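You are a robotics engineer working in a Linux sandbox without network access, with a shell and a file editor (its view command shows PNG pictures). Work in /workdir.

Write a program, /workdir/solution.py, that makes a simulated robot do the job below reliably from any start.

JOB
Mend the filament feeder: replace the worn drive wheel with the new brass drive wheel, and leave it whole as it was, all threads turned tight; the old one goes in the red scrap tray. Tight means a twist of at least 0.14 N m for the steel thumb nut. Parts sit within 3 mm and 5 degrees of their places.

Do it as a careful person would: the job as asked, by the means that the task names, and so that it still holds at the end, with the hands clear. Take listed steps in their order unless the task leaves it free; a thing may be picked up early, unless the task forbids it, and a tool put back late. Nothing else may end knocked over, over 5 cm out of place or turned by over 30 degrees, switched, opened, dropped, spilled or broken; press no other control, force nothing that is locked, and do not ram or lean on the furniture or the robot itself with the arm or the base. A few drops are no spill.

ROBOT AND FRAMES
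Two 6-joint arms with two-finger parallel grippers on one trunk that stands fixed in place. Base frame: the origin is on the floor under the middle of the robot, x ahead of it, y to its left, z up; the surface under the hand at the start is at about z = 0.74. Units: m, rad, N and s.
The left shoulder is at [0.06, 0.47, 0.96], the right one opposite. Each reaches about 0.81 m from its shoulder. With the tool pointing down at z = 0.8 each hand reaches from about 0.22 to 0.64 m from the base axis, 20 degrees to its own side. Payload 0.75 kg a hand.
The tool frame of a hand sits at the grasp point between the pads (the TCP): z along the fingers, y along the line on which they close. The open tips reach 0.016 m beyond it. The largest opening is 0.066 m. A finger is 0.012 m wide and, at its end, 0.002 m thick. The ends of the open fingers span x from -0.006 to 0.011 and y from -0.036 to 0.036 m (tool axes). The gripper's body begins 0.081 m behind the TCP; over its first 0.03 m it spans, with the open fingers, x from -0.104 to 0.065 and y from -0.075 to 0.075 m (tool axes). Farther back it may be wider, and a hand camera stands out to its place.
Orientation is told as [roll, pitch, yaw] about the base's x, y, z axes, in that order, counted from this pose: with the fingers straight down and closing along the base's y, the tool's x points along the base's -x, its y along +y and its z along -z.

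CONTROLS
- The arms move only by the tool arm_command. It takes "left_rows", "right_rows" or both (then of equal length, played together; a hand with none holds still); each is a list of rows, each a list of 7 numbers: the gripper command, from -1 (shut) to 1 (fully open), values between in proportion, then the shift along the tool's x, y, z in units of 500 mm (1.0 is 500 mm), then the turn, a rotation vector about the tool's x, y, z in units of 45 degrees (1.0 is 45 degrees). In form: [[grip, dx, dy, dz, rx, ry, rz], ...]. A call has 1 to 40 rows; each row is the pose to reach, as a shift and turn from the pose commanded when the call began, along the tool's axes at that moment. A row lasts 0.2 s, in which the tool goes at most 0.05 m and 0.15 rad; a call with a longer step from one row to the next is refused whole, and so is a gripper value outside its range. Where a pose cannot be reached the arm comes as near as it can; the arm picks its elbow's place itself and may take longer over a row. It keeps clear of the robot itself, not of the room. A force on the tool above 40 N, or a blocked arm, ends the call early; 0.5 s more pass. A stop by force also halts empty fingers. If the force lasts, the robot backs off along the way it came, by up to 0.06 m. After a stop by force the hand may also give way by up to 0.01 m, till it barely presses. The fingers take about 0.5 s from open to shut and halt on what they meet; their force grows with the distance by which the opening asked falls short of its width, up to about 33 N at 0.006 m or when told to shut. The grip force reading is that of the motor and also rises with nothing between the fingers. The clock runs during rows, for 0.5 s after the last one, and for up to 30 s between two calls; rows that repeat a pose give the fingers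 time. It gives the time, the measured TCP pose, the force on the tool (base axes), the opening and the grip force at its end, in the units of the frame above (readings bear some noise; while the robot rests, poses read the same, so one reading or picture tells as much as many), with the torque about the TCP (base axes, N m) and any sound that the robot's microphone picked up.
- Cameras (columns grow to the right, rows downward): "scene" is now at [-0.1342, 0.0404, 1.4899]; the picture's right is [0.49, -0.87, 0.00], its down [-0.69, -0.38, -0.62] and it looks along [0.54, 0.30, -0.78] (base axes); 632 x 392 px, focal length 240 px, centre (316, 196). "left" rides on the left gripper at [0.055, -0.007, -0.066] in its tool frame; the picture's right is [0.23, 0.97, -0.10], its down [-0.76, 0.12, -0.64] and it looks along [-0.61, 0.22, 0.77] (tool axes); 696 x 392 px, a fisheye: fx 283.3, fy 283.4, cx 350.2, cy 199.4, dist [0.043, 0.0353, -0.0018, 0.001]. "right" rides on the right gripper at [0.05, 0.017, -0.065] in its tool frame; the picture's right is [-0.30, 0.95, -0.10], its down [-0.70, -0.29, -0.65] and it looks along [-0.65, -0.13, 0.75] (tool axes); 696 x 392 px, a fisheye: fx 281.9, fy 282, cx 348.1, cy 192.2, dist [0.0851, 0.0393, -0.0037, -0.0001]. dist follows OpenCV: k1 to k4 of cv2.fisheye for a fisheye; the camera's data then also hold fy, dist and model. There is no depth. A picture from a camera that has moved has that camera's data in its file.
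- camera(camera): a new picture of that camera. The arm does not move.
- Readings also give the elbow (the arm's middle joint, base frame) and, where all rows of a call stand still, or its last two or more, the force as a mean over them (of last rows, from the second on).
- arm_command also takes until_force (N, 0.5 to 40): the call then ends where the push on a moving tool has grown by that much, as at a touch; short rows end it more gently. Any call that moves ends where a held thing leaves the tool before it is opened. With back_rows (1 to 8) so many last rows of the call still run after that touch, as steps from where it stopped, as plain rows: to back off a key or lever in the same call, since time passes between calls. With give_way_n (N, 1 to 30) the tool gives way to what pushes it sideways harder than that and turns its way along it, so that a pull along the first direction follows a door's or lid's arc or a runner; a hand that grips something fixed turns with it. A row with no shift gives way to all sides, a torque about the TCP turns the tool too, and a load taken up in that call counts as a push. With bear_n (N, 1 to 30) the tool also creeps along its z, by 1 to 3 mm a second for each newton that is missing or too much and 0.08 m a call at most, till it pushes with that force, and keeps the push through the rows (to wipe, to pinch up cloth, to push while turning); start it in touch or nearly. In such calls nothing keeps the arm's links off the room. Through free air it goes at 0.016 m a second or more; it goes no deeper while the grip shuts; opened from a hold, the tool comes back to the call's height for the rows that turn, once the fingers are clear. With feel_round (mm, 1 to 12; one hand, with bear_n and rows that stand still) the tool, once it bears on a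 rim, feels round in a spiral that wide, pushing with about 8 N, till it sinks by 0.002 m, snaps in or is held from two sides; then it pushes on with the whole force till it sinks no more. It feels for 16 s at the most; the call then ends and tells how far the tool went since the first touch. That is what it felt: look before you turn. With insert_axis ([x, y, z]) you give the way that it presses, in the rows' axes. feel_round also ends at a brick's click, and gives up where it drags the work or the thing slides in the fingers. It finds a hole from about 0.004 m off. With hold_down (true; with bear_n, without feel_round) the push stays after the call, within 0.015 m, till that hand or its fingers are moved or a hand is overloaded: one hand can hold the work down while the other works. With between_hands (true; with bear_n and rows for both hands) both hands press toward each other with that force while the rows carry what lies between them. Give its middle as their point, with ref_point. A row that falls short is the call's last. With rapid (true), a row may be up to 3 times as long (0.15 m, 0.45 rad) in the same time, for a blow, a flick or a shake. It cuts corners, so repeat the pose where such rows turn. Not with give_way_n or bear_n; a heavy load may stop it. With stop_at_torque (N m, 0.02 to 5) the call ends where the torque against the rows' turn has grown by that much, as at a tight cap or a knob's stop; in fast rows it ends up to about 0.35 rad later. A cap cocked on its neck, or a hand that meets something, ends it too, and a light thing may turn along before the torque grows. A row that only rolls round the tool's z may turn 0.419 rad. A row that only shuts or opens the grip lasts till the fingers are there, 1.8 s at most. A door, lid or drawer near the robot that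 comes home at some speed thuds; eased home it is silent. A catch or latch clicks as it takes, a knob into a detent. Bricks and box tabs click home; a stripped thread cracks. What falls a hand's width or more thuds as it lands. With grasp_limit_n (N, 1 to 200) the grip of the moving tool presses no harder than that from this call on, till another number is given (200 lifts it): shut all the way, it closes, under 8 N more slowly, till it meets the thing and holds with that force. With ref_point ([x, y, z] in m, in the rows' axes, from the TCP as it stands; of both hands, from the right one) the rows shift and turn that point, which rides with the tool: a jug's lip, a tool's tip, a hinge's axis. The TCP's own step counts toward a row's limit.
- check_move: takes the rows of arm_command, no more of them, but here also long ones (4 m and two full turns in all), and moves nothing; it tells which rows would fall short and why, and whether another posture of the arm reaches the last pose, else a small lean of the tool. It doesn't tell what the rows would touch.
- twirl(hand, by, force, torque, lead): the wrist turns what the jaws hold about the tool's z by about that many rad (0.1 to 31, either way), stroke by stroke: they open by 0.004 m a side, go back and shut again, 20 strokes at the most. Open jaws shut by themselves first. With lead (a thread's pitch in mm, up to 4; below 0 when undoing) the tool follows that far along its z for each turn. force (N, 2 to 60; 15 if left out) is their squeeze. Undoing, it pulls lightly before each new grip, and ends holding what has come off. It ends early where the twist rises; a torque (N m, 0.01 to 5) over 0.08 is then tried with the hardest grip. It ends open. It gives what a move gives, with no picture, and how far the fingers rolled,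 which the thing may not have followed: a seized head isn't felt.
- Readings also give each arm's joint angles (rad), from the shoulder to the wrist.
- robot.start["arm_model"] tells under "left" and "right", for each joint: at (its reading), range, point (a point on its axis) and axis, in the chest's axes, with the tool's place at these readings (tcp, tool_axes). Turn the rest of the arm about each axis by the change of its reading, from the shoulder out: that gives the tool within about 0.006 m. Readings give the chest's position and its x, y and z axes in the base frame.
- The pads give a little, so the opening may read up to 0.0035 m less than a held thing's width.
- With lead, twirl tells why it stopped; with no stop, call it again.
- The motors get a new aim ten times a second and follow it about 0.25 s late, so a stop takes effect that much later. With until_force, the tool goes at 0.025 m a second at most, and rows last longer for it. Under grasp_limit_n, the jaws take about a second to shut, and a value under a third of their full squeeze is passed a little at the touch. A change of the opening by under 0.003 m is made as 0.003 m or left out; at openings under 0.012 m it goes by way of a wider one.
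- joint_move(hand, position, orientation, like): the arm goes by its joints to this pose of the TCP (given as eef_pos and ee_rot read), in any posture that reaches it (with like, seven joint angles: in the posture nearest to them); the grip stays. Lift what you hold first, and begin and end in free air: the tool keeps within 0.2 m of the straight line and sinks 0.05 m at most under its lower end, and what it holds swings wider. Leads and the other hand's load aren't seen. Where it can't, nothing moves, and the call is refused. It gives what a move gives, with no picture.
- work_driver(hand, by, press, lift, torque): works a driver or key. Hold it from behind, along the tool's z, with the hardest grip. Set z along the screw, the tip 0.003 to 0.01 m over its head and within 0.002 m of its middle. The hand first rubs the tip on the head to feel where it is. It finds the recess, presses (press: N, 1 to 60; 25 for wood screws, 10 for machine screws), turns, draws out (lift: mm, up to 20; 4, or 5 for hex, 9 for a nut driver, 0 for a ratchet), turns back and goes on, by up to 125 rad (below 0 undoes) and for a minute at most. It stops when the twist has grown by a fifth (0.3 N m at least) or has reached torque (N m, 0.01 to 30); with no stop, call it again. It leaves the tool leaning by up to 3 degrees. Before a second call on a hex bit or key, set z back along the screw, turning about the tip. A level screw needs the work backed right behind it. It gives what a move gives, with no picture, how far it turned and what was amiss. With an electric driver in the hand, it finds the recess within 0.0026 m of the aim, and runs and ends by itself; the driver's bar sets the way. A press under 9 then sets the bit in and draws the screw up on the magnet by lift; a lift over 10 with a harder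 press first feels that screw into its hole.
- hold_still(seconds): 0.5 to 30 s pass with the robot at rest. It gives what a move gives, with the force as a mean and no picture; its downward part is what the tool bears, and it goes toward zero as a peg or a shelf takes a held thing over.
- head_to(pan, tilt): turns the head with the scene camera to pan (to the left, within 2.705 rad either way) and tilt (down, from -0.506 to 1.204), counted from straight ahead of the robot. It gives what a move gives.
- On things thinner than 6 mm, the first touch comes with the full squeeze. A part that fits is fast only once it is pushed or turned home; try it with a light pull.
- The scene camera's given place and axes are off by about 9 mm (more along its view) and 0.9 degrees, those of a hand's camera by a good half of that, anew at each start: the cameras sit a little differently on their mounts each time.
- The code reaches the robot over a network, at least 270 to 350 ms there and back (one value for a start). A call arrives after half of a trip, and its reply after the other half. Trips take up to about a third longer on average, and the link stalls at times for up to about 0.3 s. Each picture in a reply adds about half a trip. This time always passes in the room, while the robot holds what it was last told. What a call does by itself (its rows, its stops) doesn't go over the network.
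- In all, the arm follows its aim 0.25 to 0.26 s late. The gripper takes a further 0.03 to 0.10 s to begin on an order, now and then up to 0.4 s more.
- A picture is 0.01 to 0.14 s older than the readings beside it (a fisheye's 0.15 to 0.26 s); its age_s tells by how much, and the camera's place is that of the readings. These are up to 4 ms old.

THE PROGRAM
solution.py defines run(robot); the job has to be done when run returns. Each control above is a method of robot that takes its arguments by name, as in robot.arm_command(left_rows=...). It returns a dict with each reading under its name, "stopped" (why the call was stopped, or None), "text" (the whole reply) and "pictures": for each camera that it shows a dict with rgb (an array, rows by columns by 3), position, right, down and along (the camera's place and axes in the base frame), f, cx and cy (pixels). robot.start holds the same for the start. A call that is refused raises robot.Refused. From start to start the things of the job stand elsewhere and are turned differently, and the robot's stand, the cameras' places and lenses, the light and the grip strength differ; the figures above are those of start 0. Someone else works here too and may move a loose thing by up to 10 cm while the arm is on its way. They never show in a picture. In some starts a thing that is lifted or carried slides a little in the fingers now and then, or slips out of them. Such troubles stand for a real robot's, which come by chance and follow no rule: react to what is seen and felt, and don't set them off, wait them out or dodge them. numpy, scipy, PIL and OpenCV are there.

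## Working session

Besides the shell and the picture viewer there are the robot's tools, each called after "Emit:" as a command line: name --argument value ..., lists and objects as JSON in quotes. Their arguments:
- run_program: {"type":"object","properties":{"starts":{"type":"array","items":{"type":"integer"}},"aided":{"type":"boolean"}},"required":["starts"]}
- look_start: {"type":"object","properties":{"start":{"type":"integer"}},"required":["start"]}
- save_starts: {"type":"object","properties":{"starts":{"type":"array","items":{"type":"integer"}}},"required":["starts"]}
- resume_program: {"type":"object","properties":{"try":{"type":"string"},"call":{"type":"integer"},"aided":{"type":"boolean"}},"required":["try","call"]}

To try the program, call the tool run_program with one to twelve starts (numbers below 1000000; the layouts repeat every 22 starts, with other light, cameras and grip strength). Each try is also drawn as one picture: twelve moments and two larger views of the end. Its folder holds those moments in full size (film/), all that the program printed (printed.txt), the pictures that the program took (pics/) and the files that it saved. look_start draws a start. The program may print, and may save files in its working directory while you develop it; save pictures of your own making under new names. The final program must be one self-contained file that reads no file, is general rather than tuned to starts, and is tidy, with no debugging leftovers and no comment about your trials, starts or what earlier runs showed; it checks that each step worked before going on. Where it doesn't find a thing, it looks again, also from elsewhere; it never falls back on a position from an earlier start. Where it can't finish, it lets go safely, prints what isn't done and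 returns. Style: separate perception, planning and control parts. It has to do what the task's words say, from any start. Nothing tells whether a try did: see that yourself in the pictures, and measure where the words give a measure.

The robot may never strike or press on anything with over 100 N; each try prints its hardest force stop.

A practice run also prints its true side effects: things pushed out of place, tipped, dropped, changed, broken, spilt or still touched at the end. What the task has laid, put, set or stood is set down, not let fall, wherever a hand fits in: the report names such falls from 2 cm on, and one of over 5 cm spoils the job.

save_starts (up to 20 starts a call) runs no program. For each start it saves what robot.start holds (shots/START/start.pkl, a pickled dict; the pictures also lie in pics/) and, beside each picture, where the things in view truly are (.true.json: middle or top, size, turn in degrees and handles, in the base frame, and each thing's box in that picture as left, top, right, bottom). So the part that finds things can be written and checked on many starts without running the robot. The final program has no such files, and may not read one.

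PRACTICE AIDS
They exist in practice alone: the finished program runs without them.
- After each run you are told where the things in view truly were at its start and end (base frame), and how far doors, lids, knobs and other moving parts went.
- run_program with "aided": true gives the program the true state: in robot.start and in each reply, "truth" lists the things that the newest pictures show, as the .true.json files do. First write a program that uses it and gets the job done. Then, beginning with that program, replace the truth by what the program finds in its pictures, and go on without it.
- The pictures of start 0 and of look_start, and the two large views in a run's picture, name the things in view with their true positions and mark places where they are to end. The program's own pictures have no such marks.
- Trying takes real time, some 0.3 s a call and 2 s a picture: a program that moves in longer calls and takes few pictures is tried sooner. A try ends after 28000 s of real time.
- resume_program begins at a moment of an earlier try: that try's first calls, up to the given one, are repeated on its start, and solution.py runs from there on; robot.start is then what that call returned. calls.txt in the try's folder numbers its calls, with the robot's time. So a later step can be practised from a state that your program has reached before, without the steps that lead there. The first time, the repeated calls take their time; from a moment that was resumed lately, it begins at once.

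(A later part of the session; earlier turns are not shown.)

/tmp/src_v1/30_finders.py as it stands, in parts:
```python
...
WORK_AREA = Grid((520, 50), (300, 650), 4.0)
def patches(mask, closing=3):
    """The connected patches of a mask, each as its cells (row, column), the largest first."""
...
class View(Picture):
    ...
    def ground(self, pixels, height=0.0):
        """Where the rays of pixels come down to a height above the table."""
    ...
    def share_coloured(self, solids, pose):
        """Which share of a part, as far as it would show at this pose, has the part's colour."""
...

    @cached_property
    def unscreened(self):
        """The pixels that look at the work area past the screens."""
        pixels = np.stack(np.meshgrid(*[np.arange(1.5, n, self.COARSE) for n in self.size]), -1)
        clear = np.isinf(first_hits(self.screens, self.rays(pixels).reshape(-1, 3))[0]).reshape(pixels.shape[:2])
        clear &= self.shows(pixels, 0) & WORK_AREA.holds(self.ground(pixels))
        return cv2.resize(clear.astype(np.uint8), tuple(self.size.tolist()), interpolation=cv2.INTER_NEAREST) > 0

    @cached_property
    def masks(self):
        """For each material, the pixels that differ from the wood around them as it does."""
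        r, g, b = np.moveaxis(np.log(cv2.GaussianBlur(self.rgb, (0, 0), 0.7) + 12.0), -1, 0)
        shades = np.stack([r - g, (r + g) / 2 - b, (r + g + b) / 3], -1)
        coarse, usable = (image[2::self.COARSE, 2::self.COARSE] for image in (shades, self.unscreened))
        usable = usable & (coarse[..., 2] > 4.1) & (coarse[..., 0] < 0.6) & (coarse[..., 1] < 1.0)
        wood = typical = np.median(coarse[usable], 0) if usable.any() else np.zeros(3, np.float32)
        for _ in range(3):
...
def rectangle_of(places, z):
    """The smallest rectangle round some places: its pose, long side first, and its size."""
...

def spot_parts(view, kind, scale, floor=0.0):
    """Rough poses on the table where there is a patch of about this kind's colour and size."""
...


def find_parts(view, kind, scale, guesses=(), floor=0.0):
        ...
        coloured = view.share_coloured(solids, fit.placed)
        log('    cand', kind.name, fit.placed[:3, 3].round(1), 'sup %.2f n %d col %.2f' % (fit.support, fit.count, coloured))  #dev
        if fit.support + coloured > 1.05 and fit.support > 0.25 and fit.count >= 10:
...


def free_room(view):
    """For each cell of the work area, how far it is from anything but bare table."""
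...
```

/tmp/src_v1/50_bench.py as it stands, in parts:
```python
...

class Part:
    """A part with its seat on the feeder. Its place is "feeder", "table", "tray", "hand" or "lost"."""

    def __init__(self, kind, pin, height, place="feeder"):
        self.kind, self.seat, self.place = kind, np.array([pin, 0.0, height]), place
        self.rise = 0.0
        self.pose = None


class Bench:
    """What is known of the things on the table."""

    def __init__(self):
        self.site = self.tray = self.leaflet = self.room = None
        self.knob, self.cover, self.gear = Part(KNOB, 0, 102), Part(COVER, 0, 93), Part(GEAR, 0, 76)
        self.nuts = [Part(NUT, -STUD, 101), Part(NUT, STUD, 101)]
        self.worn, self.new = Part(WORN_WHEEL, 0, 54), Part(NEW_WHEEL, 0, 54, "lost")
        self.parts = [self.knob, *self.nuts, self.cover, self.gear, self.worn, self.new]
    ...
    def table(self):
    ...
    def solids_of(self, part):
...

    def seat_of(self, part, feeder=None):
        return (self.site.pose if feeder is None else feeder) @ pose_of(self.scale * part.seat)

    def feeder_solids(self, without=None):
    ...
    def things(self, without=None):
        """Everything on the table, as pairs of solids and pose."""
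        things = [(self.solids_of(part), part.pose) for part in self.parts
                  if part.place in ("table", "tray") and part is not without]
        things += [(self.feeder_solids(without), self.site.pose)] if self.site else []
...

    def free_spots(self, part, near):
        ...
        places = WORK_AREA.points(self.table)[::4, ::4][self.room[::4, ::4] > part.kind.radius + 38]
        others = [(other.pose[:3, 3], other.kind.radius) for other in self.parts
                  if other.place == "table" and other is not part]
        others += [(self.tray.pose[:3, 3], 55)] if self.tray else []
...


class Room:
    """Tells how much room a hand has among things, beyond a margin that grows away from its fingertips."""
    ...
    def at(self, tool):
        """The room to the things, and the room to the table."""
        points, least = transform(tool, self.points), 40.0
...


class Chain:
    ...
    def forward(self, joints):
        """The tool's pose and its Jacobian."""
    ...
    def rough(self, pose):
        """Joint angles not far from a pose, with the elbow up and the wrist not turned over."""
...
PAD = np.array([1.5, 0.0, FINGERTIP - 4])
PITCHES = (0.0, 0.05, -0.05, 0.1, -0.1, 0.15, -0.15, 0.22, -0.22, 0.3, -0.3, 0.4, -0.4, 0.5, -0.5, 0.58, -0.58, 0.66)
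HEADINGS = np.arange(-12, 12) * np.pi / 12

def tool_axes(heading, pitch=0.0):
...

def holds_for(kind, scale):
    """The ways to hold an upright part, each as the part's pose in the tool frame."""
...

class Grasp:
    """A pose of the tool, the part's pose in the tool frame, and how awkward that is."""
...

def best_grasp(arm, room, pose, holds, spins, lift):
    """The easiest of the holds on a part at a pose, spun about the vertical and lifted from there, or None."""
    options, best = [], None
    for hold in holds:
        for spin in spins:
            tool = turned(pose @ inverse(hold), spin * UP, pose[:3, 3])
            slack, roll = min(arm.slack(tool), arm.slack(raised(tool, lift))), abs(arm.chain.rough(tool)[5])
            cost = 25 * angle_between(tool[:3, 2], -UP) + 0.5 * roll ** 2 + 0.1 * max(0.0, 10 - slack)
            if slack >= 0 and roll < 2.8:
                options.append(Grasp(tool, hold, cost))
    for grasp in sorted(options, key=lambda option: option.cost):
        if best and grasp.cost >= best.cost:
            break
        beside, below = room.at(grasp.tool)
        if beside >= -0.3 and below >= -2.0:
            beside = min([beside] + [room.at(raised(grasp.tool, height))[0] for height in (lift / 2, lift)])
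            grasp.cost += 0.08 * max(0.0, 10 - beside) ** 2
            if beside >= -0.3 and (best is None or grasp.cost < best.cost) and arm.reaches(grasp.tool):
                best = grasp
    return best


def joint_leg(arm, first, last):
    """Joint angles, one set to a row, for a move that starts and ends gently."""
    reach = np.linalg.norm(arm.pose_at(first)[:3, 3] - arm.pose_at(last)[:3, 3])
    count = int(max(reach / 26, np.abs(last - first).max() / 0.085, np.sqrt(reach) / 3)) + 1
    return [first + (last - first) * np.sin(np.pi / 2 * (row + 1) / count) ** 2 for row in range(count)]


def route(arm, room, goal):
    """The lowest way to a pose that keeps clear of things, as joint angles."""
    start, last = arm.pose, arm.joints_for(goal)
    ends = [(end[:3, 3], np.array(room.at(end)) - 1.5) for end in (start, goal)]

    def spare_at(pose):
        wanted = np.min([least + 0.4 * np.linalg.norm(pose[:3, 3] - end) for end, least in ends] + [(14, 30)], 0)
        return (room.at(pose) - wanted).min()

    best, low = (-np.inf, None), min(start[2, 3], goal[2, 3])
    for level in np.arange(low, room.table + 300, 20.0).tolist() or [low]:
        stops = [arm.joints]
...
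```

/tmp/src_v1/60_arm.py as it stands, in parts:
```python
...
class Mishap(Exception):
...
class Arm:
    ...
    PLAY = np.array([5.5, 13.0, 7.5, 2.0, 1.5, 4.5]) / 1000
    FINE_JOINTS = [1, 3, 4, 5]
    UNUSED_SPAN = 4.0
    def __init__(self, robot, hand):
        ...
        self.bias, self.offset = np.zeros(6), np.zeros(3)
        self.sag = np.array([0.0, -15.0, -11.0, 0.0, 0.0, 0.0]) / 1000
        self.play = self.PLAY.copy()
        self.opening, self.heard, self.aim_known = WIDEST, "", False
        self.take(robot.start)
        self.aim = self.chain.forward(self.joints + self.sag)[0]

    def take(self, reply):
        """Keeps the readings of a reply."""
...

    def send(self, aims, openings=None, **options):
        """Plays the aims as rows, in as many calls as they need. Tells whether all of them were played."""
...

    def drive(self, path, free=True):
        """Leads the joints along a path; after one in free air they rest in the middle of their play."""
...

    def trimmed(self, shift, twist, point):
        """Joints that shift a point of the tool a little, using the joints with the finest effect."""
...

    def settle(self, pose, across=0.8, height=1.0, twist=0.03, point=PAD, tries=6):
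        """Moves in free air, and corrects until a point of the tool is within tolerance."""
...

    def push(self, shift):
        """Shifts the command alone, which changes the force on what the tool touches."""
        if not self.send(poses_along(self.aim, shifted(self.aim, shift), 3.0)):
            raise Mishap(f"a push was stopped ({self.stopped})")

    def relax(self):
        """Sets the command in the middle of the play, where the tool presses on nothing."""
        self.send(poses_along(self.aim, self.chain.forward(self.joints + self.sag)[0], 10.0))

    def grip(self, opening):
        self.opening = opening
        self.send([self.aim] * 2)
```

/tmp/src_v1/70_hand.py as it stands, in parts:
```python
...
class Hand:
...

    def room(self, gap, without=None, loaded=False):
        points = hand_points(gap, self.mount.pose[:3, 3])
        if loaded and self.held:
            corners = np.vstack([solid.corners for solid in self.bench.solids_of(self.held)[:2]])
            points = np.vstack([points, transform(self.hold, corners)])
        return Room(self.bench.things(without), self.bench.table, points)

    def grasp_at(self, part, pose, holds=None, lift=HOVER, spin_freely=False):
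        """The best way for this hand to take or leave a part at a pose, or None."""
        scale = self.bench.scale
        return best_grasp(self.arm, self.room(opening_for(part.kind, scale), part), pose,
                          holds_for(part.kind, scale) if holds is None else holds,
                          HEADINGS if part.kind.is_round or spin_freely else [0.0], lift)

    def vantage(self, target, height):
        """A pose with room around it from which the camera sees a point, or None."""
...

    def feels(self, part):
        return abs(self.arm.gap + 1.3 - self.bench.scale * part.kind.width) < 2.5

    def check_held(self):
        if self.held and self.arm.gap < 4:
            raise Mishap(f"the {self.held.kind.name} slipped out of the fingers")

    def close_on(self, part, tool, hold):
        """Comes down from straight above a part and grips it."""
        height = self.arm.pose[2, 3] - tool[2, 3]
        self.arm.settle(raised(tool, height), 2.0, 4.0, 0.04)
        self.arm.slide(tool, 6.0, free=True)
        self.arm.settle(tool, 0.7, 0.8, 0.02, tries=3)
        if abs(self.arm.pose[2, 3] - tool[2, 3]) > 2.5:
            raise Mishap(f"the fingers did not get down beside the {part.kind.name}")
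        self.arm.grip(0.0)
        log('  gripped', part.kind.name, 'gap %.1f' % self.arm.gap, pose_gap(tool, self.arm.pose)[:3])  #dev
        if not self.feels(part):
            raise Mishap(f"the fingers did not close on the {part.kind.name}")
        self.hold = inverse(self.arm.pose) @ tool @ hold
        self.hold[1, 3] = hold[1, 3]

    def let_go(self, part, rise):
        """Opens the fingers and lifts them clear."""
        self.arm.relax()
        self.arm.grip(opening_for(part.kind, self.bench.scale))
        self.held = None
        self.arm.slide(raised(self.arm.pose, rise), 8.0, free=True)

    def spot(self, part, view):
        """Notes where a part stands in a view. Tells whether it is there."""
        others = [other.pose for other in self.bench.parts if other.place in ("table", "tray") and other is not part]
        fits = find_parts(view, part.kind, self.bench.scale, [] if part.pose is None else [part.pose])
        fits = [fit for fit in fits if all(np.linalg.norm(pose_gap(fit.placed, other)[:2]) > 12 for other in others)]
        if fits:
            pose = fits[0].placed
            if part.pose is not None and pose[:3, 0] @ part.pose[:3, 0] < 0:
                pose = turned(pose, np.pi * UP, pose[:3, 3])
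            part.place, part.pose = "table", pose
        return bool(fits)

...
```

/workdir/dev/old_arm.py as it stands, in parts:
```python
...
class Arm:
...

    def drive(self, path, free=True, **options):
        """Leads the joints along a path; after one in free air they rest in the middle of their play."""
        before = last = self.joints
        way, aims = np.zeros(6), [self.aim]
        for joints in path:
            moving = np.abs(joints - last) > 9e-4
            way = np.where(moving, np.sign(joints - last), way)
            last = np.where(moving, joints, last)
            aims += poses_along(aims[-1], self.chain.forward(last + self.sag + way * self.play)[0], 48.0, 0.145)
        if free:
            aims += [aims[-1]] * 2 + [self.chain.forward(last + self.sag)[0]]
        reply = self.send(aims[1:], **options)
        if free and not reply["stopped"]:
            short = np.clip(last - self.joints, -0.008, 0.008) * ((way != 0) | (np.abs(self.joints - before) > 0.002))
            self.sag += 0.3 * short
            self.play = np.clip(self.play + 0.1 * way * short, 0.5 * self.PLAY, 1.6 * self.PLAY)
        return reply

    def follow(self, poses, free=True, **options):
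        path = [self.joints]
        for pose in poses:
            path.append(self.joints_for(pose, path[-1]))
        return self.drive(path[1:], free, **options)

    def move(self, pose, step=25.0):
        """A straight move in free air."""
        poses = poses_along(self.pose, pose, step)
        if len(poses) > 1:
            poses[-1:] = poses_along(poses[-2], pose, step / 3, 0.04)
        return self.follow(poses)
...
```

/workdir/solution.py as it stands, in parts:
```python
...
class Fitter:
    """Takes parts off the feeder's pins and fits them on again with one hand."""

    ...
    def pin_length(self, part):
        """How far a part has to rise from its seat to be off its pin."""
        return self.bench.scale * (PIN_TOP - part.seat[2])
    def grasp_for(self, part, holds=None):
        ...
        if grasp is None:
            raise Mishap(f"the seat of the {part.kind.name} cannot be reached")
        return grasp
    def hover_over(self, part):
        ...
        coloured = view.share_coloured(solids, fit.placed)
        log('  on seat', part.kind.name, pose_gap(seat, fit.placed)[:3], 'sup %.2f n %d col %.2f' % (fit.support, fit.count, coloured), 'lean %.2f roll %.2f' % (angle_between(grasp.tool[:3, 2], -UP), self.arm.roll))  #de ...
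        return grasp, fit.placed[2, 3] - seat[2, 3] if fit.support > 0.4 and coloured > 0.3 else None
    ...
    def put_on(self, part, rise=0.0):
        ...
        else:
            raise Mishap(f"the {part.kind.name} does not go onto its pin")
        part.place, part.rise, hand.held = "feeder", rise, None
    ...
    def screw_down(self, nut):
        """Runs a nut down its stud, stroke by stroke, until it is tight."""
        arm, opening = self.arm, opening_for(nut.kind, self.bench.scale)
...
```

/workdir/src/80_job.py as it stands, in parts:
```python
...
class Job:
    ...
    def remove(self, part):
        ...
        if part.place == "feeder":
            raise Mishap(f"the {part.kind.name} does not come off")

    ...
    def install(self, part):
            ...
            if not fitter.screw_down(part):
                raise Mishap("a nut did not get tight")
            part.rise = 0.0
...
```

```bash
cd /workdir && python - <<'E'
def sub(path, old, new, count=1):
    s=open(path).read()
    assert old in s, (path, old[:60])
    open(path,'w').write(s.replace(old,new,count))
def between(path,a,b,new):
    s=open(path).read(); i=s.index(a); j=s.index(b,i) if b else len(s)
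    open(path,'w').write(s[:i]+new+s[j:])
f='src/30_finders.py'
between(f,'    @cached_property\n    def unscreened','    @cached_property\n    def masks','''    @cached_property
    def backdrop(self):
        """For each pixel, the material of the known thing that it looks at, and how high over the table."""
        pixels = np.stack(np.meshgrid(*[np.arange(1.5, n + 2, self.COARSE) for n in self.size]), -1)
        rays = self.rays(pixels)
        ranges, materials = (hits.reshape(rays.shape[:2]) for hits in first_hits(self.screens, rays.reshape(-1, 3)))
        heights = np.where(materials == "", 0.0, self.pose[2, 3] + ranges * (rays @ self.pose[2, :3]) - self.table)
        materials[(materials == "") & self.shows(pixels, 0) & WORK_AREA.holds(self.ground(pixels))] = "table"
        cells = np.ix_(*[np.arange(n) // self.COARSE for n in self.size[::-1]])
        return materials[cells], heights[cells]

    @cached_property
    def unscreened(self):
        return self.backdrop[0] == "table"

''')
between(f,'def spot_parts','def free_room','''def spot_parts(view, kind, scale):
    """Rough places, as poses on a floor, where there is a patch of about this kind's colour and size."""
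    alike = {"brass": "yellow", "worn": "dark", "red": "tray"}.get(kind.material)
    materials, heights = view.backdrop
    on_floor = np.isin(materials, [floor for floor in ("table", "tray", "dark", "blue", "yellow") if floor != alike])
    places = []
    for cells in patches(view.masks[kind.material] & on_floor, 3 if view.bend is None else 7):
        floors = heights[tuple(cells.T)][on_floor[tuple(cells.T)]]
        for floor in {floors.min().round(), floors.max().round()}:
            pixel, height = cells.mean(0)[::-1], floor + scale * kind.height / 2
            corner, right, down = view.ground(pixel + [(0, 0), (1, 0), (0, 1)], height)
            sight = unit(corner - view.pose[:3, 3])
            shadow = kind.widths[0] * (np.pi * kind.radius / 2 + kind.height * np.hypot(*sight[:2]) / -sight[2])
            if 0.3 < len(cells) * np.linalg.norm(np.cross(right - corner, down - corner)) / (scale ** 2 * shadow) < 2.6:
                pose = rectangle_of(view.ground(cells[:, ::-1], height)[:, :2], view.table + floor)[0]
                places.append(pose_of(np.r_[corner[:2], view.table + floor]) if kind.is_round else pose)
    return places


def rests_at(place, kind, scale):
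    """The poses in which a part may lie at a place."""
    return [place @ pose_of(axes=rotation(heading * UP)) @ kind.resting(tilt, scale)
            for tilt in kind.tilts for heading in (HEADINGS[::3] if 0 < tilt < np.pi else [0.0])]


def find_part(view, kind, scale, places, expected=None):
    """The pose of a part in a close view, at rest at one of the places or about as expected, or None."""
    solids, middle, best = scaled(kind.solids, scale), scale * kind.height / 2 * UP, (1.05, None)
    guesses = [rest for place in places for rest in rests_at(place, kind, scale)]
    for guess in guesses + ([] if expected is None else [expected]):
        spin = 0.003 if kind.spins_freely(tilt_of(guess)) else 0.3
        fit = view.fit(solids, guess, (10, 10, 0.5), (0.003, 0.003, spin), 16, middle)
        coloured = view.share_coloured(solids, fit.placed)
        score = fit.support + coloured + 0.15 * (guess is expected)
        cand(kind, guess, fit, coloured, guess is expected)  #dev
        if score > best[0] and fit.support > 0.25 and fit.count >= 10:
            best = (score, fit.placed)
    cand(kind)  #dev
    return best[1]


''')

b='src/50_bench.py'
between(b,'class Part:','class Bench','''class Part:
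    """A part with its seat on the feeder. Its place is "feeder", "loose", "hand" or "lost".

    On the feeder it stands by its rise above its seat. Else its pose is where it lies or last lay.
    """

    def __init__(self, kind, pin, height, place="feeder"):
        self.kind, self.seat, self.place = kind, np.array([pin, 0.0, height]), place
        self.rise, self.pose = 0.0, None

    @property
    def tilt(self):
        tilt = 0.0 if self.pose is None else tilt_of(self.pose)
        return min(self.kind.tilts, key=lambda rest: abs(rest - tilt))


''')
sub(b,'''    def seat_of(self, part, feeder=None):
        return (self.site.pose if feeder is None else feeder) @ pose_of(self.scale * part.seat)
''','''    def seat_of(self, part):
        return self.site.pose @ pose_of(self.scale * part.seat)

    def loose_parts(self, without=None):
        return [part for part in self.parts if part.place == "loose" and part is not without]
''')
sub(b,'''[(self.solids_of(part), part.pose) for part in self.parts
                  if part.place in ("table", "tray") and part is not without]''','''[(self.solids_of(part), part.pose) for part in self.loose_parts(without)]''')
sub(b,'''[(other.pose[:3, 3], other.kind.radius) for other in self.parts
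                  if other.place == "table" and other is not part]''','''[(other.pose[:3, 3], other.kind.radius) for other in self.loose_parts(part)]''')
sub(b,'''        """The room to the things, and the room to the table."""''','''        """The room to the things, and the room to the table."""''')
between(b,'PITCHES = ','HEADINGS','''PITCHES = (0.0, 0.05, -0.05, 0.1, -0.1, 0.15, -0.15, 0.22, -0.22, 0.3, -0.3, 0.4, -0.4, 0.5, -0.5, 0.6, -0.6, 0.7, -0.7)
''')
between(b,'def holds_for','class Grasp','''def holds_for(kind, scale, tilt=0.0, pitches=PITCHES):
    """The ways to hold a part that rests at a tilt, each as the part's pose in the tool frame."""
    rest, holds = kind.resting(tilt, scale), []
    waist, hem = (kind.waist, kind.hem) if tilt < 0.1 else (7.0, 1.0)
    for pitch in pitches:
        for roll in (0.0,) if kind.spins_freely(tilt) and -pitch in pitches else (0.0, np.pi):
            axes, pad = tool_axes(0.0, pitch) @ rotation(roll * UP), transform(rest, scale * waist * UP)
            pad[2] = max(pad[2], scale * hem + max(-axes[2] @ ((x, 0, FINGERTIP) - PAD) for x in (-2, 8)))
            holds.append(inverse(pose_of(pad - axes @ PAD, axes)) @ rest)
    return holds


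def opening_for(kind, scale):
    return min(WIDEST, scale * max(kind.widths) + 12)


''')
between(b,'def best_grasp','def joint_leg','''def best_grasp(arm, room, pose, holds, spins, lift):
    """The easiest of the holds on a part at a pose, spun about the vertical and lifted from there, or None.

    An upright hand is best, but so is a bent elbow: stretched out, the arm is less precise.
    """
    options, best = [], None
    for hold in holds:
        for spin in spins:
            tool = turned(pose @ inverse(hold), spin * UP, pose[:3, 3])
            slack, roll = min(arm.slack(tool), arm.slack(raised(tool, lift))), abs(arm.chain.rough(tool)[5])
            cost = 25 * angle_between(tool[:3, 2], -UP) + 0.5 * roll ** 2 + 0.005 * max(0.0, 45 - slack) ** 2
            if slack >= 0 and roll < 2.8:
                options.append(Grasp(tool, hold, cost))
    for grasp in sorted(options, key=lambda option: option.cost):
        if best and grasp.cost >= best.cost:
            break
        beside, below = room.at(raised(grasp.tool, 3))
        if beside >= -0.3 and below >= -2.0:
            beside = min([beside] + [room.at(raised(grasp.tool, height))[0] for height in (lift / 2, lift)])
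            grasp.cost += 0.08 * max(0.0, 10 - beside) ** 2
            if beside >= -0.3 and (best is None or grasp.cost < best.cost) and arm.reaches(grasp.tool):
                best = grasp
    return best


class Swing:
    """How a hand turns a nut: it swings about the vertical through the nut's middle, by a span either way."""

    GRIP = np.array([0.0, 0.0, FINGERTIP - 5])

    def __init__(self, middle, heading, pitch):
        self.middle, self.heading, self.pitch = middle, heading, pitch
        self.span = 0.9 if pitch else 2.7

    def at(self, angle, rise=0.0):
        axes = tool_axes(self.heading + angle, self.pitch)
        return pose_of(self.middle + rise * UP - axes @ self.GRIP, axes)


def best_swing(arm, room, middle):
    """A roll of the upright hand where the arm reaches well, else a short swing of the leaning hand."""
    for pitch in (0.0, 0.15, 0.22, 0.3, 0.38, 0.46, 0.54):
        swing = Swing(middle, heading_of(middle - arm.shoulder), pitch)
        poses = [swing.at(angle, 5.0) for angle in np.linspace(-swing.span, swing.span, 7)]
        if all(arm.slack(pose) > 17 and room.at(pose)[0] > 0 for pose in poses):
            return swing
    return None


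''')

a='src/60_arm.py'
sub(a,'''    FINE_JOINTS''','''    DROOP = np.array([0.0, 0.04, 0.035, 0.0, 0.0, 0.0]) / 1000
    FINE_JOINTS''')
sub(a,'''        self.sag = np.array([0.0, -15.0, -11.0, 0.0, 0.0, 0.0]) / 1000
        self.play = self.PLAY.copy()
''','''        self.sag, self.play = np.zeros(6), self.PLAY.copy()
''')
sub(a,'''        self.aim = self.chain.forward(self.joints + self.sag)[0]

    def take''','''        self.aim = self.aim_for(self.joints)

    def call(self, control, **arguments):
        try:
            self.take(getattr(self.robot, control)(**arguments))
        except self.robot.Refused as refusal:
            raise Mishap(f"a move was refused ({refusal})") from refusal

    def take''')
between(a,'    def send(','    def drive(','''    def borne(self, joints):
        """The command that bears the arm's weight at these joint angles."""
        return joints + self.sag + self.DROOP * self.chain.forward(joints)[1][2]

    def aim_for(self, joints, way=0.0):
        return self.chain.forward(self.borne(joints) + way * self.play)[0]

    def send(self, aims, **options):
        """Plays the aims as rows, in as many calls as they need. Tells whether all of them were played."""
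        for first in range(0, len(aims), 40):
            part, rows, turn = aims[first:first + 40], [], np.zeros(3)
            for aim in part:
                local = inverse(self.aim) @ aim
                turn = continued(turn, rotation_vector(local[:3, :3]))
                rows.append(np.r_[2 * self.opening / WIDEST - 1, local[:3, 3] / 500, turn * 4 / np.pi].tolist())
            self.call("arm_command", **{self.hand + "_rows": rows}, **options)
            traced(self, part)  #dev
            self.aim = part[-1]
            if self.stopped:
                held_fast = bool(options) and self.gap > 4
                self.aim = self.chain.forward(self.joints)[0] if held_fast else self.aim_for(self.joints)
                self.aim_known = False
                if not held_fast:
                    raise Mishap(f"a move was stopped ({self.stopped})")
                return False
        return True

    def jump(self, joints):
        """Goes by the joints through free air; this also fixes where the command stands."""
        like, aim = np.zeros(7), self.aim_for(joints)
        like[self.chain.used] = self.borne(joints)
        angles = Rotation.from_matrix(aim[:3, :3] @ TOOL_DOWN).as_euler("xyz")
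        self.call("joint_move", hand=self.hand, position=(aim[:3, 3] / 1000).tolist(),
                  orientation=angles.tolist(), like=like.tolist())
        log('  jump', self.hand, ((self.joints - joints) * 1000).round())  #dev
        self.aim, self.aim_known = aim, not self.stopped

''')
between(a,'    def drive(','    def trimmed(','''    def drive(self, path, free=True, **options):
        """Leads the joints along a path; after one in free air they rest in the middle of their play."""
        before = last = self.joints
        way, aims = np.zeros(6), [self.aim]
        for joints in path:
            moving = np.abs(joints - last) > 9e-4
            way = np.where(moving, np.sign(joints - last), way)
            last = np.where(moving, joints, last)
            aims += poses_along(aims[-1], self.aim_for(last, way), 48.0, 0.145)
        if free:
            aims += [aims[-1]] * 2 + [self.aim_for(last)]
        played = self.send(aims[1:], **options)
        if free and self.aim_known:
            short = np.clip(last - self.joints, -0.008, 0.008) * ((way != 0) | (np.abs(self.joints - before) > 0.002))
            self.sag += 0.2 * short
            self.play = np.clip(self.play + 0.1 * way * short, 0.5 * self.PLAY, 1.6 * self.PLAY)
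        return played

    def follow(self, poses, free=False, **options):
        path = [self.joints]
        for pose in poses:
            path.append(self.joints_for(pose, path[-1]))
        return self.drive(path[1:], free, **options)

    def slide(self, pose, step, free=False):
        """A straight move, by a step to the row."""
        self.follow(poses_along(self.pose, pose, step, 0.06), free)

''')
sub(a,'point=PAD, tries=6)','point=PAD, tries=4)')
between(a,'    def push(',None,'''    def push(self, shift):
        """Shifts the command alone, which changes the force on what the tool touches."""
        self.send(poses_along(self.aim, shifted(self.aim, shift), 3.0))

    def relax(self):
        """Sets the command in the middle of the play, where the tool presses on nothing."""
        self.send(poses_along(self.aim, self.aim_for(self.joints), 10.0))

    def grip(self, opening):
        if opening != self.opening:
            self.opening = opening
            self.send([self.aim] * 2)
''')

h='src/70_hand.py'
between(h,'    def room(','    def vantage(','''    def room(self, gap, without=None, loaded=False):
        points = hand_points(gap, self.mount.pose[:3, 3])
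        if loaded and self.held:
            corners = self.bench.scale * self.held.kind.corners
            points = np.vstack([points, transform(self.hold, corners[::len(corners) // 40 + 1])])
        return Room(self.bench.things(without), self.bench.table, points)

    def grasp_at(self, part, pose, holds=None, lift=HOVER, spin_freely=False):
        """The best way for this hand to take or leave a part at a pose, or None."""
        kind, scale = part.kind, self.bench.scale
        return best_grasp(self.arm, self.room(opening_for(kind, scale), part), pose,
                          holds_for(kind, scale, tilt_of(pose)) if holds is None else holds,
                          HEADINGS if spin_freely or kind.spins_freely(tilt_of(pose)) else [0.0], lift)

''')
between(h,'    def feels(',None,'''    def feels(self, part):
        return any(abs(self.arm.gap + 1.3 - self.bench.scale * width) < 2.5 for width in part.kind.widths)

    def check_held(self):
        if self.held and self.arm.gap < 4:
            raise Mishap(f"the {self.held.kind.name} slipped out of the fingers")

    def open_for(self, part):
        self.arm.grip(opening_for(part.kind, self.bench.scale))

    def shut_on(self, part, pose):
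        """Grips a part that stands between the fingers at about a pose."""
        self.arm.grip(0.0)
        if not self.feels(part):
            raise Mishap(f"the fingers did not close on the {part.kind.name}")
        self.hold = inverse(self.arm.pose) @ pose
        self.hold[1, 3] = 0.0

    def close_on(self, part, tool, hold):
        """Comes down from straight above a part and grips it."""
        height = self.arm.pose[2, 3] - tool[2, 3]
        self.arm.settle(raised(tool, height), 2.0, 4.0, 0.04)
        self.arm.slide(tool, 6.0, free=True)
        self.arm.settle(tool, 0.9, 1.0, 0.02)
        log('  closing', part.kind.name, pose_gap(tool, self.arm.pose)[:3], 'lean %.2f roll %.2f slack %.0f' % (angle_between(tool[:3, 2], -UP), self.arm.roll, self.arm.slack(tool)))  #dev
        if self.arm.pose[2, 3] > tool[2, 3] + 3.0:
            raise Mishap(f"the fingers did not get down beside the {part.kind.name}")
        self.shut_on(part, tool @ hold)
        log('  gripped', part.kind.name, 'gap %.1f' % self.arm.gap, pose_gap(tool, self.arm.pose)[:3])  #dev

    def let_go(self, part, rise):
        """Opens the fingers and lifts them clear."""
        self.arm.relax()
        self.open_for(part)
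        self.held = None
        self.arm.slide(raised(self.arm.pose, rise), 8.0, free=True)

    def spot(self, part, view, point):
        """Notes how a part lies in a close view of a point. Tells whether it is there."""
        scale = self.bench.scale
        places = sorted(spot_parts(view, part.kind, scale), key=lambda place: level_distance(place[:3, 3], point))
        pose = find_part(view, part.kind, scale, places[:3], part.pose if part.place == "loose" else None)
        if pose is None or any(level_distance(pose[:3, 3], other.pose[:3, 3]) < 12 and other.kind is part.kind
                               for other in self.bench.loose_parts(part)):
            part.place = "lost"
            return False
        if not part.kind.is_round and pose[:3, 0] @ part.pose[:3, 0] < 0:
            pose = turned(pose, np.pi * UP, pose[:3, 3])
        part.place, part.pose = "loose", pose
        return True

    def pick(self, part, grasp):
        """Takes a loose part, if it still lies as the grasp supposes. Tells whether it did."""
        self.open_for(part)
        self.travel(raised(grasp.tool, self.HOVER))
        expected, tilt = grasp.tool @ grasp.hold, part.tilt
        if not self.spot(part, self.look(part), expected[:3, 3]) or part.tilt != tilt:
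            return False
        if part.kind.spins_freely(tilt):
            part.pose = pose_of(part.pose[:3, 3], expected[:3, :3])
        if level_distance(expected[:3, 3], part.pose[:3, 3]) > 7 or abs(pose_gap(expected, part.pose)[5]) > 0.15:
            return False
        self.close_on(part, part.pose @ inverse(grasp.hold), grasp.hold)
        self.held, part.place = part, "hand"
        self.arm.slide(raised(self.arm.pose, 22), 6.0, free=True)
        self.check_held()
        return True

    def set_down(self, pose):
        """Lowers the held part from just above a pose onto it, and leaves it there."""
        part = self.held
        self.arm.settle(raised(pose, 24) @ inverse(self.hold), 3.0, 25.0, 0.1)
        self.arm.slide(raised(pose, -2.5) @ inverse(self.hold), 3.0)
        self.check_held()
        log('  down', pose_gap(pose, self.arm.pose @ self.hold)[:3], self.arm.force)  #dev
        if (self.arm.pose @ self.hold)[2, 3] > pose[2, 3] + 7:
            self.bench.taken_spots.append((pose[:3, 3], 15))
            raise Mishap(f"something is in the way of the {part.kind.name}")
        part.place, part.pose = "loose", pose
        self.let_go(part, self.HOVER)

    def park(self, poses):
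        """Sets the held part down in the first of the poses that this hand reaches."""
        part = self.held
        for pose in poses:
            grasp = self.grasp_at(part, pose, [self.hold])
            if grasp is not None:
                self.travel(raised(grasp.tool, self.HOVER))
                self.see_hold(self.look(part))
                self.set_down(grasp.tool @ grasp.hold)
                return
        raise Mishap(f"there is no free place for the {part.kind.name}")
''')
E
cat > src/75_fitter.py <<'E'


# ======================================================================================
# Control: work on the feeder.
# ======================================================================================

class Fitter:
    """Takes parts off the feeder's pins and fits them on again with one hand."""

    NUT_TRAVEL, RISE_PER_RADIAN = 5.0, 0.8 / (2 * np.pi)
    TIGHT, WRIST_FRICTION = 0.14, 0.05

    def __init__(self, hand):
        self.hand, self.arm, self.bench = hand, hand.arm, hand.bench

    def pin_length(self, part):
        """How far a part has to rise from its seat to be off its pin."""
        return self.bench.scale * (PIN_TOP - part.seat[2])

    def headroom(self, part):
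        return self.pin_length(part) + 14

    def grasp_for(self, part, holds=None):
        grasp = self.hand.grasp_at(part, self.bench.seat_of(part), holds, self.headroom(part))
        if grasp is None:
            raise Mishap(f"the seat of the {part.kind.name} cannot be reached")
        return grasp

    def inspect(self, part):
        """Brings the open fingers over a part's seat and measures how high it stands on its pin.

        Gives the grasp at the seat, or None if the part is not on its pin.
        """
        grasp, solids = self.grasp_for(part), self.bench.solids_of(part)
        self.hand.open_for(part)
        for extra in (0, 20):
            self.hand.travel(raised(grasp.tool, self.headroom(part) + extra))
            view = self.hand.look(part)
            tool = self.hand.see_feeder(view) @ inverse(self.bench.site.pose) @ grasp.tool
            seat = tool @ grasp.hold
            fit = max((view.fit(solids, raised(seat, rise), (0.4, 0.4, 3.0), 0.01, 8) for rise in (0, 5, 10)),
                      key=lambda fit: fit.support)
            coloured = view.share_coloured(solids, fit.placed)
            log('  on seat', part.kind.name, pose_gap(seat, fit.placed)[:3], 'sup %.2f n %d col %.2f' % (fit.support, fit.count, coloured), 'lean %.2f roll %.2f' % (angle_between(grasp.tool[:3, 2], -UP), self.arm.roll))  #dev
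            if fit.support > 0.5 and coloured > 0.3:
                part.place, part.rise = "feeder", max(0.0, fit.placed[2, 3] - seat[2, 3])
                return Grasp(tool, grasp.hold, grasp.cost)
        return None

    def hover_over(self, part):
        grasp = self.inspect(part)
        if grasp is None:
            part.place, part.pose = "lost", self.bench.seat_of(part)
            raise Mishap(f"the {part.kind.name} is not on its pin")
        return grasp

    def draw(self, part, pull):
        """Draws the gripped part off its pin, with no more than about so many newtons. Tells whether it came."""
        arm, start = self.arm, self.arm.pose
        for height in range(8, 8 + int(pull), 5):
            arm.slide(raised(start, height), 50.0)
            log('  pull', height, '%.1f' % (arm.pose[2, 3] - start[2, 3]), arm.force, 'gap %.1f' % arm.gap)  #dev
            if arm.pose[2, 3] > start[2, 3] + 3.0 or -arm.force[2] > pull:
                break
        if arm.pose[2, 3] <= start[2, 3] + 3.0 or not self.hand.feels(part):
            arm.slide(start, 5.0)
            return False
        self.hand.held, part.place, part.pose = part, "hand", None
        arm.slide(raised(start, self.headroom(part) - part.rise), 4.0, free=True)
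        self.hand.check_held()
        return True

    def take_off(self, part):
        grasp = self.hover_over(part)
        self.hand.close_on(part, raised(grasp.tool, part.rise * (part.rise > 2)), grasp.hold)
        if not self.draw(part, 30.0):
            raise Mishap(f"the {part.kind.name} does not come off")

    def put_on(self, part):
        """Threads the held part onto its pin, lowers it as far as it goes and lets go."""
        arm, hand, length = self.arm, self.hand, self.pin_length(part)
        for miss in ((0, 0), (0, 0), (0, 0), (1.3, 0), (-1.3, 0), (0, 1.3), (0, -1.3), (2.6, 0), (-2.6, 0)):
            grasp = self.grasp_for(part, [hand.hold])
            hand.travel(raised(grasp.tool, length + 12))
            view = hand.look(part)
            hand.see_hold(view)
            if angle_between(hand.hold[:3, 2], grasp.hold[:3, 2]) > 0.08:
                continue
            seat = hand.see_feeder(view) @ inverse(self.bench.site.pose) @ grasp.tool @ grasp.hold
            tool = seat @ inverse(hand.hold) @ pose_of((*miss, 0))
            arm.settle(raised(tool, length + 6), 0.5, 2.0, 0.1 if part.kind.is_round else 0.008, hand.hold[:3, 3], 6)
            arm.slide(raised(tool, length - 9), 2.0)
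            hand.check_held()
            log('  thread', miss, pose_gap(raised(seat, length), arm.pose @ hand.hold)[:3], arm.force, 'lean %.2f slack %.0f' % (angle_between(tool[:3, 2], -UP), arm.slack(tool)))  #dev
            if arm.pose[2, 3] < tool[2, 3] + length - 2.3:
                break
            arm.slide(raised(tool, length + 12), 4.0, free=True)
        else:
            raise Mishap(f"the {part.kind.name} does not go onto its pin")
        part.place, part.rise, hand.held = "feeder", self.NUT_TRAVEL * (part.kind is NUT), None
        arm.slide(raised(tool, part.rise - 4), 4.0)
        log('  seated', pose_gap(seat, arm.pose @ hand.hold)[:3], arm.force)  #dev
        hand.let_go(part, self.headroom(part))

    def press_home(self, part):
        """Presses on a part with the shut fingertips, harder and harder, until it snaps onto its pin."""
        arm, grasp = self.arm, self.hover_over(part)
        top = transform(grasp.tool @ grasp.hold, self.bench.scale * part.kind.height * UP)
        tool = shifted(grasp.tool, top - transform(grasp.tool, (3, 0, FINGERTIP)))
        arm.settle(raised(tool, 12), 1.2, 3.0, 0.1)
        arm.grip(0.0)
        arm.slide(tool, 3.0)
        for _ in range(24):
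            log('  press', pose_gap(tool, arm.pose)[:3], arm.force, arm.heard)  #dev
            if "snap" in arm.heard or arm.force[2] > 34:
                break
            arm.push(-3 * UP)
        arm.slide(raised(tool, 14), 5.0, free=True)
        if "snap" not in arm.heard:
            raise Mishap(f"the {part.kind.name} did not snap home")

    def straddle(self, nut):
        """Brings the open fingers down around a nut. Gives the swing that turns it."""
        arm, grasp = self.arm, self.hover_over(nut)
        middle = transform(grasp.tool @ grasp.hold, self.bench.scale * 9.5 * UP)
        swing = best_swing(arm, self.hand.room(arm.opening, nut), middle)
        if swing is None:
            raise Mishap("there is no way to turn a nut")
        self.hand.travel(swing.at(0.0, 22))
        arm.slide(swing.at(0.0, nut.rise), 5.0, free=True)
        log('  straddle pitch %.2f' % swing.pitch, 'slack %.0f' % arm.slack(swing.at(swing.span)))  #dev
        return swing

    def sweep(self, swing, start, angle, **options):
        """Swings the hand from a pose about a nut. Tells whether it got all the way."""
        if not swing.pitch:
            return self.arm.send(rolls(self.arm.aim, -angle), **options)
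        steps = np.linspace(0, angle, int(abs(angle) / 0.11) + 2)[1:]
        return self.arm.follow([turned(start, step * UP, swing.middle) for step in steps], **options)

    def regrip(self, nut, swing, angle):
        """Opens the fingers, swings them to an angle and shuts them on the nut again."""
        arm, now = self.arm, wrapped(heading_of(self.arm.pose[:3, 1]) - np.pi / 2 - swing.heading)
        self.hand.open_for(nut)
        self.sweep(swing, swing.at(now, nut.rise), angle - now)
        log('  back', pose_gap(swing.at(angle, nut.rise), arm.pose)[:3], arm.force)  #dev
        arm.settle(swing.at(angle, nut.rise), 1.2, 2.0, 0.15, Swing.GRIP)
        seat = swing.middle - self.bench.scale * 9.5 * UP
        self.hand.shut_on(nut, pose_of(seat + nut.rise * UP, rotation((swing.heading + angle) * UP)))

    def unscrew(self, nut):
        """Runs a nut up its stud, stroke by stroke, and keeps hold of it once a light pull brings it off."""
        swing, travel = self.straddle(nut), self.bench.scale * self.NUT_TRAVEL
        step = 2 * swing.span * self.RISE_PER_RADIAN
        for _ in range(int(1.5 * travel / step)):
            self.regrip(nut, swing, -swing.span)
            self.sweep(swing, self.arm.pose, 2 * swing.span)
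            log('  stroke', '%.1f' % nut.rise, pose_gap(swing.at(swing.span, nut.rise), self.arm.pose)[:3], self.arm.force, self.arm.torque)  #dev
            nut.rise = min(nut.rise + step, travel)
            if nut.rise < travel - 1.8:
                self.arm.relax()
            elif self.draw(nut, 5.0):
                return
        raise Mishap("a nut does not come off")

    def screw_down(self, nut):
        """Runs a nut down its stud, stroke by stroke, until it is tight."""
        arm, swing = self.arm, self.straddle(nut)
        step = 2 * swing.span * self.RISE_PER_RADIAN
        for _ in range(int((nut.rise + 3) / step)):
            self.regrip(nut, swing, swing.span)
            arm.slide(raised(arm.pose, -1.5), 3.0)
            if not self.sweep(swing, raised(arm.pose, -1.0), -min(2 * swing.span, 5.0), stop_at_torque=0.12):
                log('  stop', arm.stopped, arm.torque, arm.roll)  #dev
                tight = self.twist_holds()
                self.hand.let_go(nut, 22)
                if tight:
                    return
                break
            log('  stroke', '%.1f' % nut.rise, pose_gap(swing.at(-swing.span, nut.rise), arm.pose)[:3], arm.force, arm.torque)  #dev
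            nut.rise = max(nut.rise - step, 0.0)
            arm.relax()
        raise Mishap("a nut did not get tight")

    def twist_holds(self):
        """Turns on by small steps, to twice the twist asked for at most. Tells whether the nut is tight."""
        twists = []
        while len(twists) < 10 and np.mean(twists[-2:] or 0) < 2 * self.TIGHT:
            self.arm.send(rolls(self.arm.aim, 0.03) * 3)
            twists.append(self.arm.torque[2] - self.WRIST_FRICTION)
            log('  twist', self.arm.torque, '%.3f' % self.arm.roll, '%.2f' % (self.arm.torque @ self.arm.pose[:3, 2]))  #dev
        return np.mean(twists[-3:]) > 1.15 * self.TIGHT
E
grep -h "twist\| stop " runs/021_start2/log.txt | cut -c1-200
```

```text
  stop stopped in row 11 (left hand): the torque grew by the amount asked; the commanded pose is now the measured one [ 0.05 -0.06 -0.36] 0.6750000247782433
  twist [-0.07  0.08  0.16] 0.679
  twist [-0.03  0.08  0.19] 0.724
  twist [0.03 0.02 0.22] 0.756
  twist [0.   0.1  0.28] 0.798
  twist [0.01 0.07 0.33] 0.836
  stop stopped in row 12 (left hand): the torque grew by the amount asked; the commanded pose is now the measured one [-0.15 -0.19 -0.11] 1.2619999900652201
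  twist [ 0.05 -0.08  0.18] 1.274
  twist [-0.11  0.11  0.2 ] 1.311
  twist [0.1  0.21 0.22] 1.354
  twist [-0.12 -0.06  0.29] 1.391
  twist [-0.12 -0.06  0.27] 1.428
  twist [0.09 0.18 0.28] 1.471
  twist [0.04 0.18 0.31] 1.506
  twist [ 0.09 -0.02  0.34] 1.555
```

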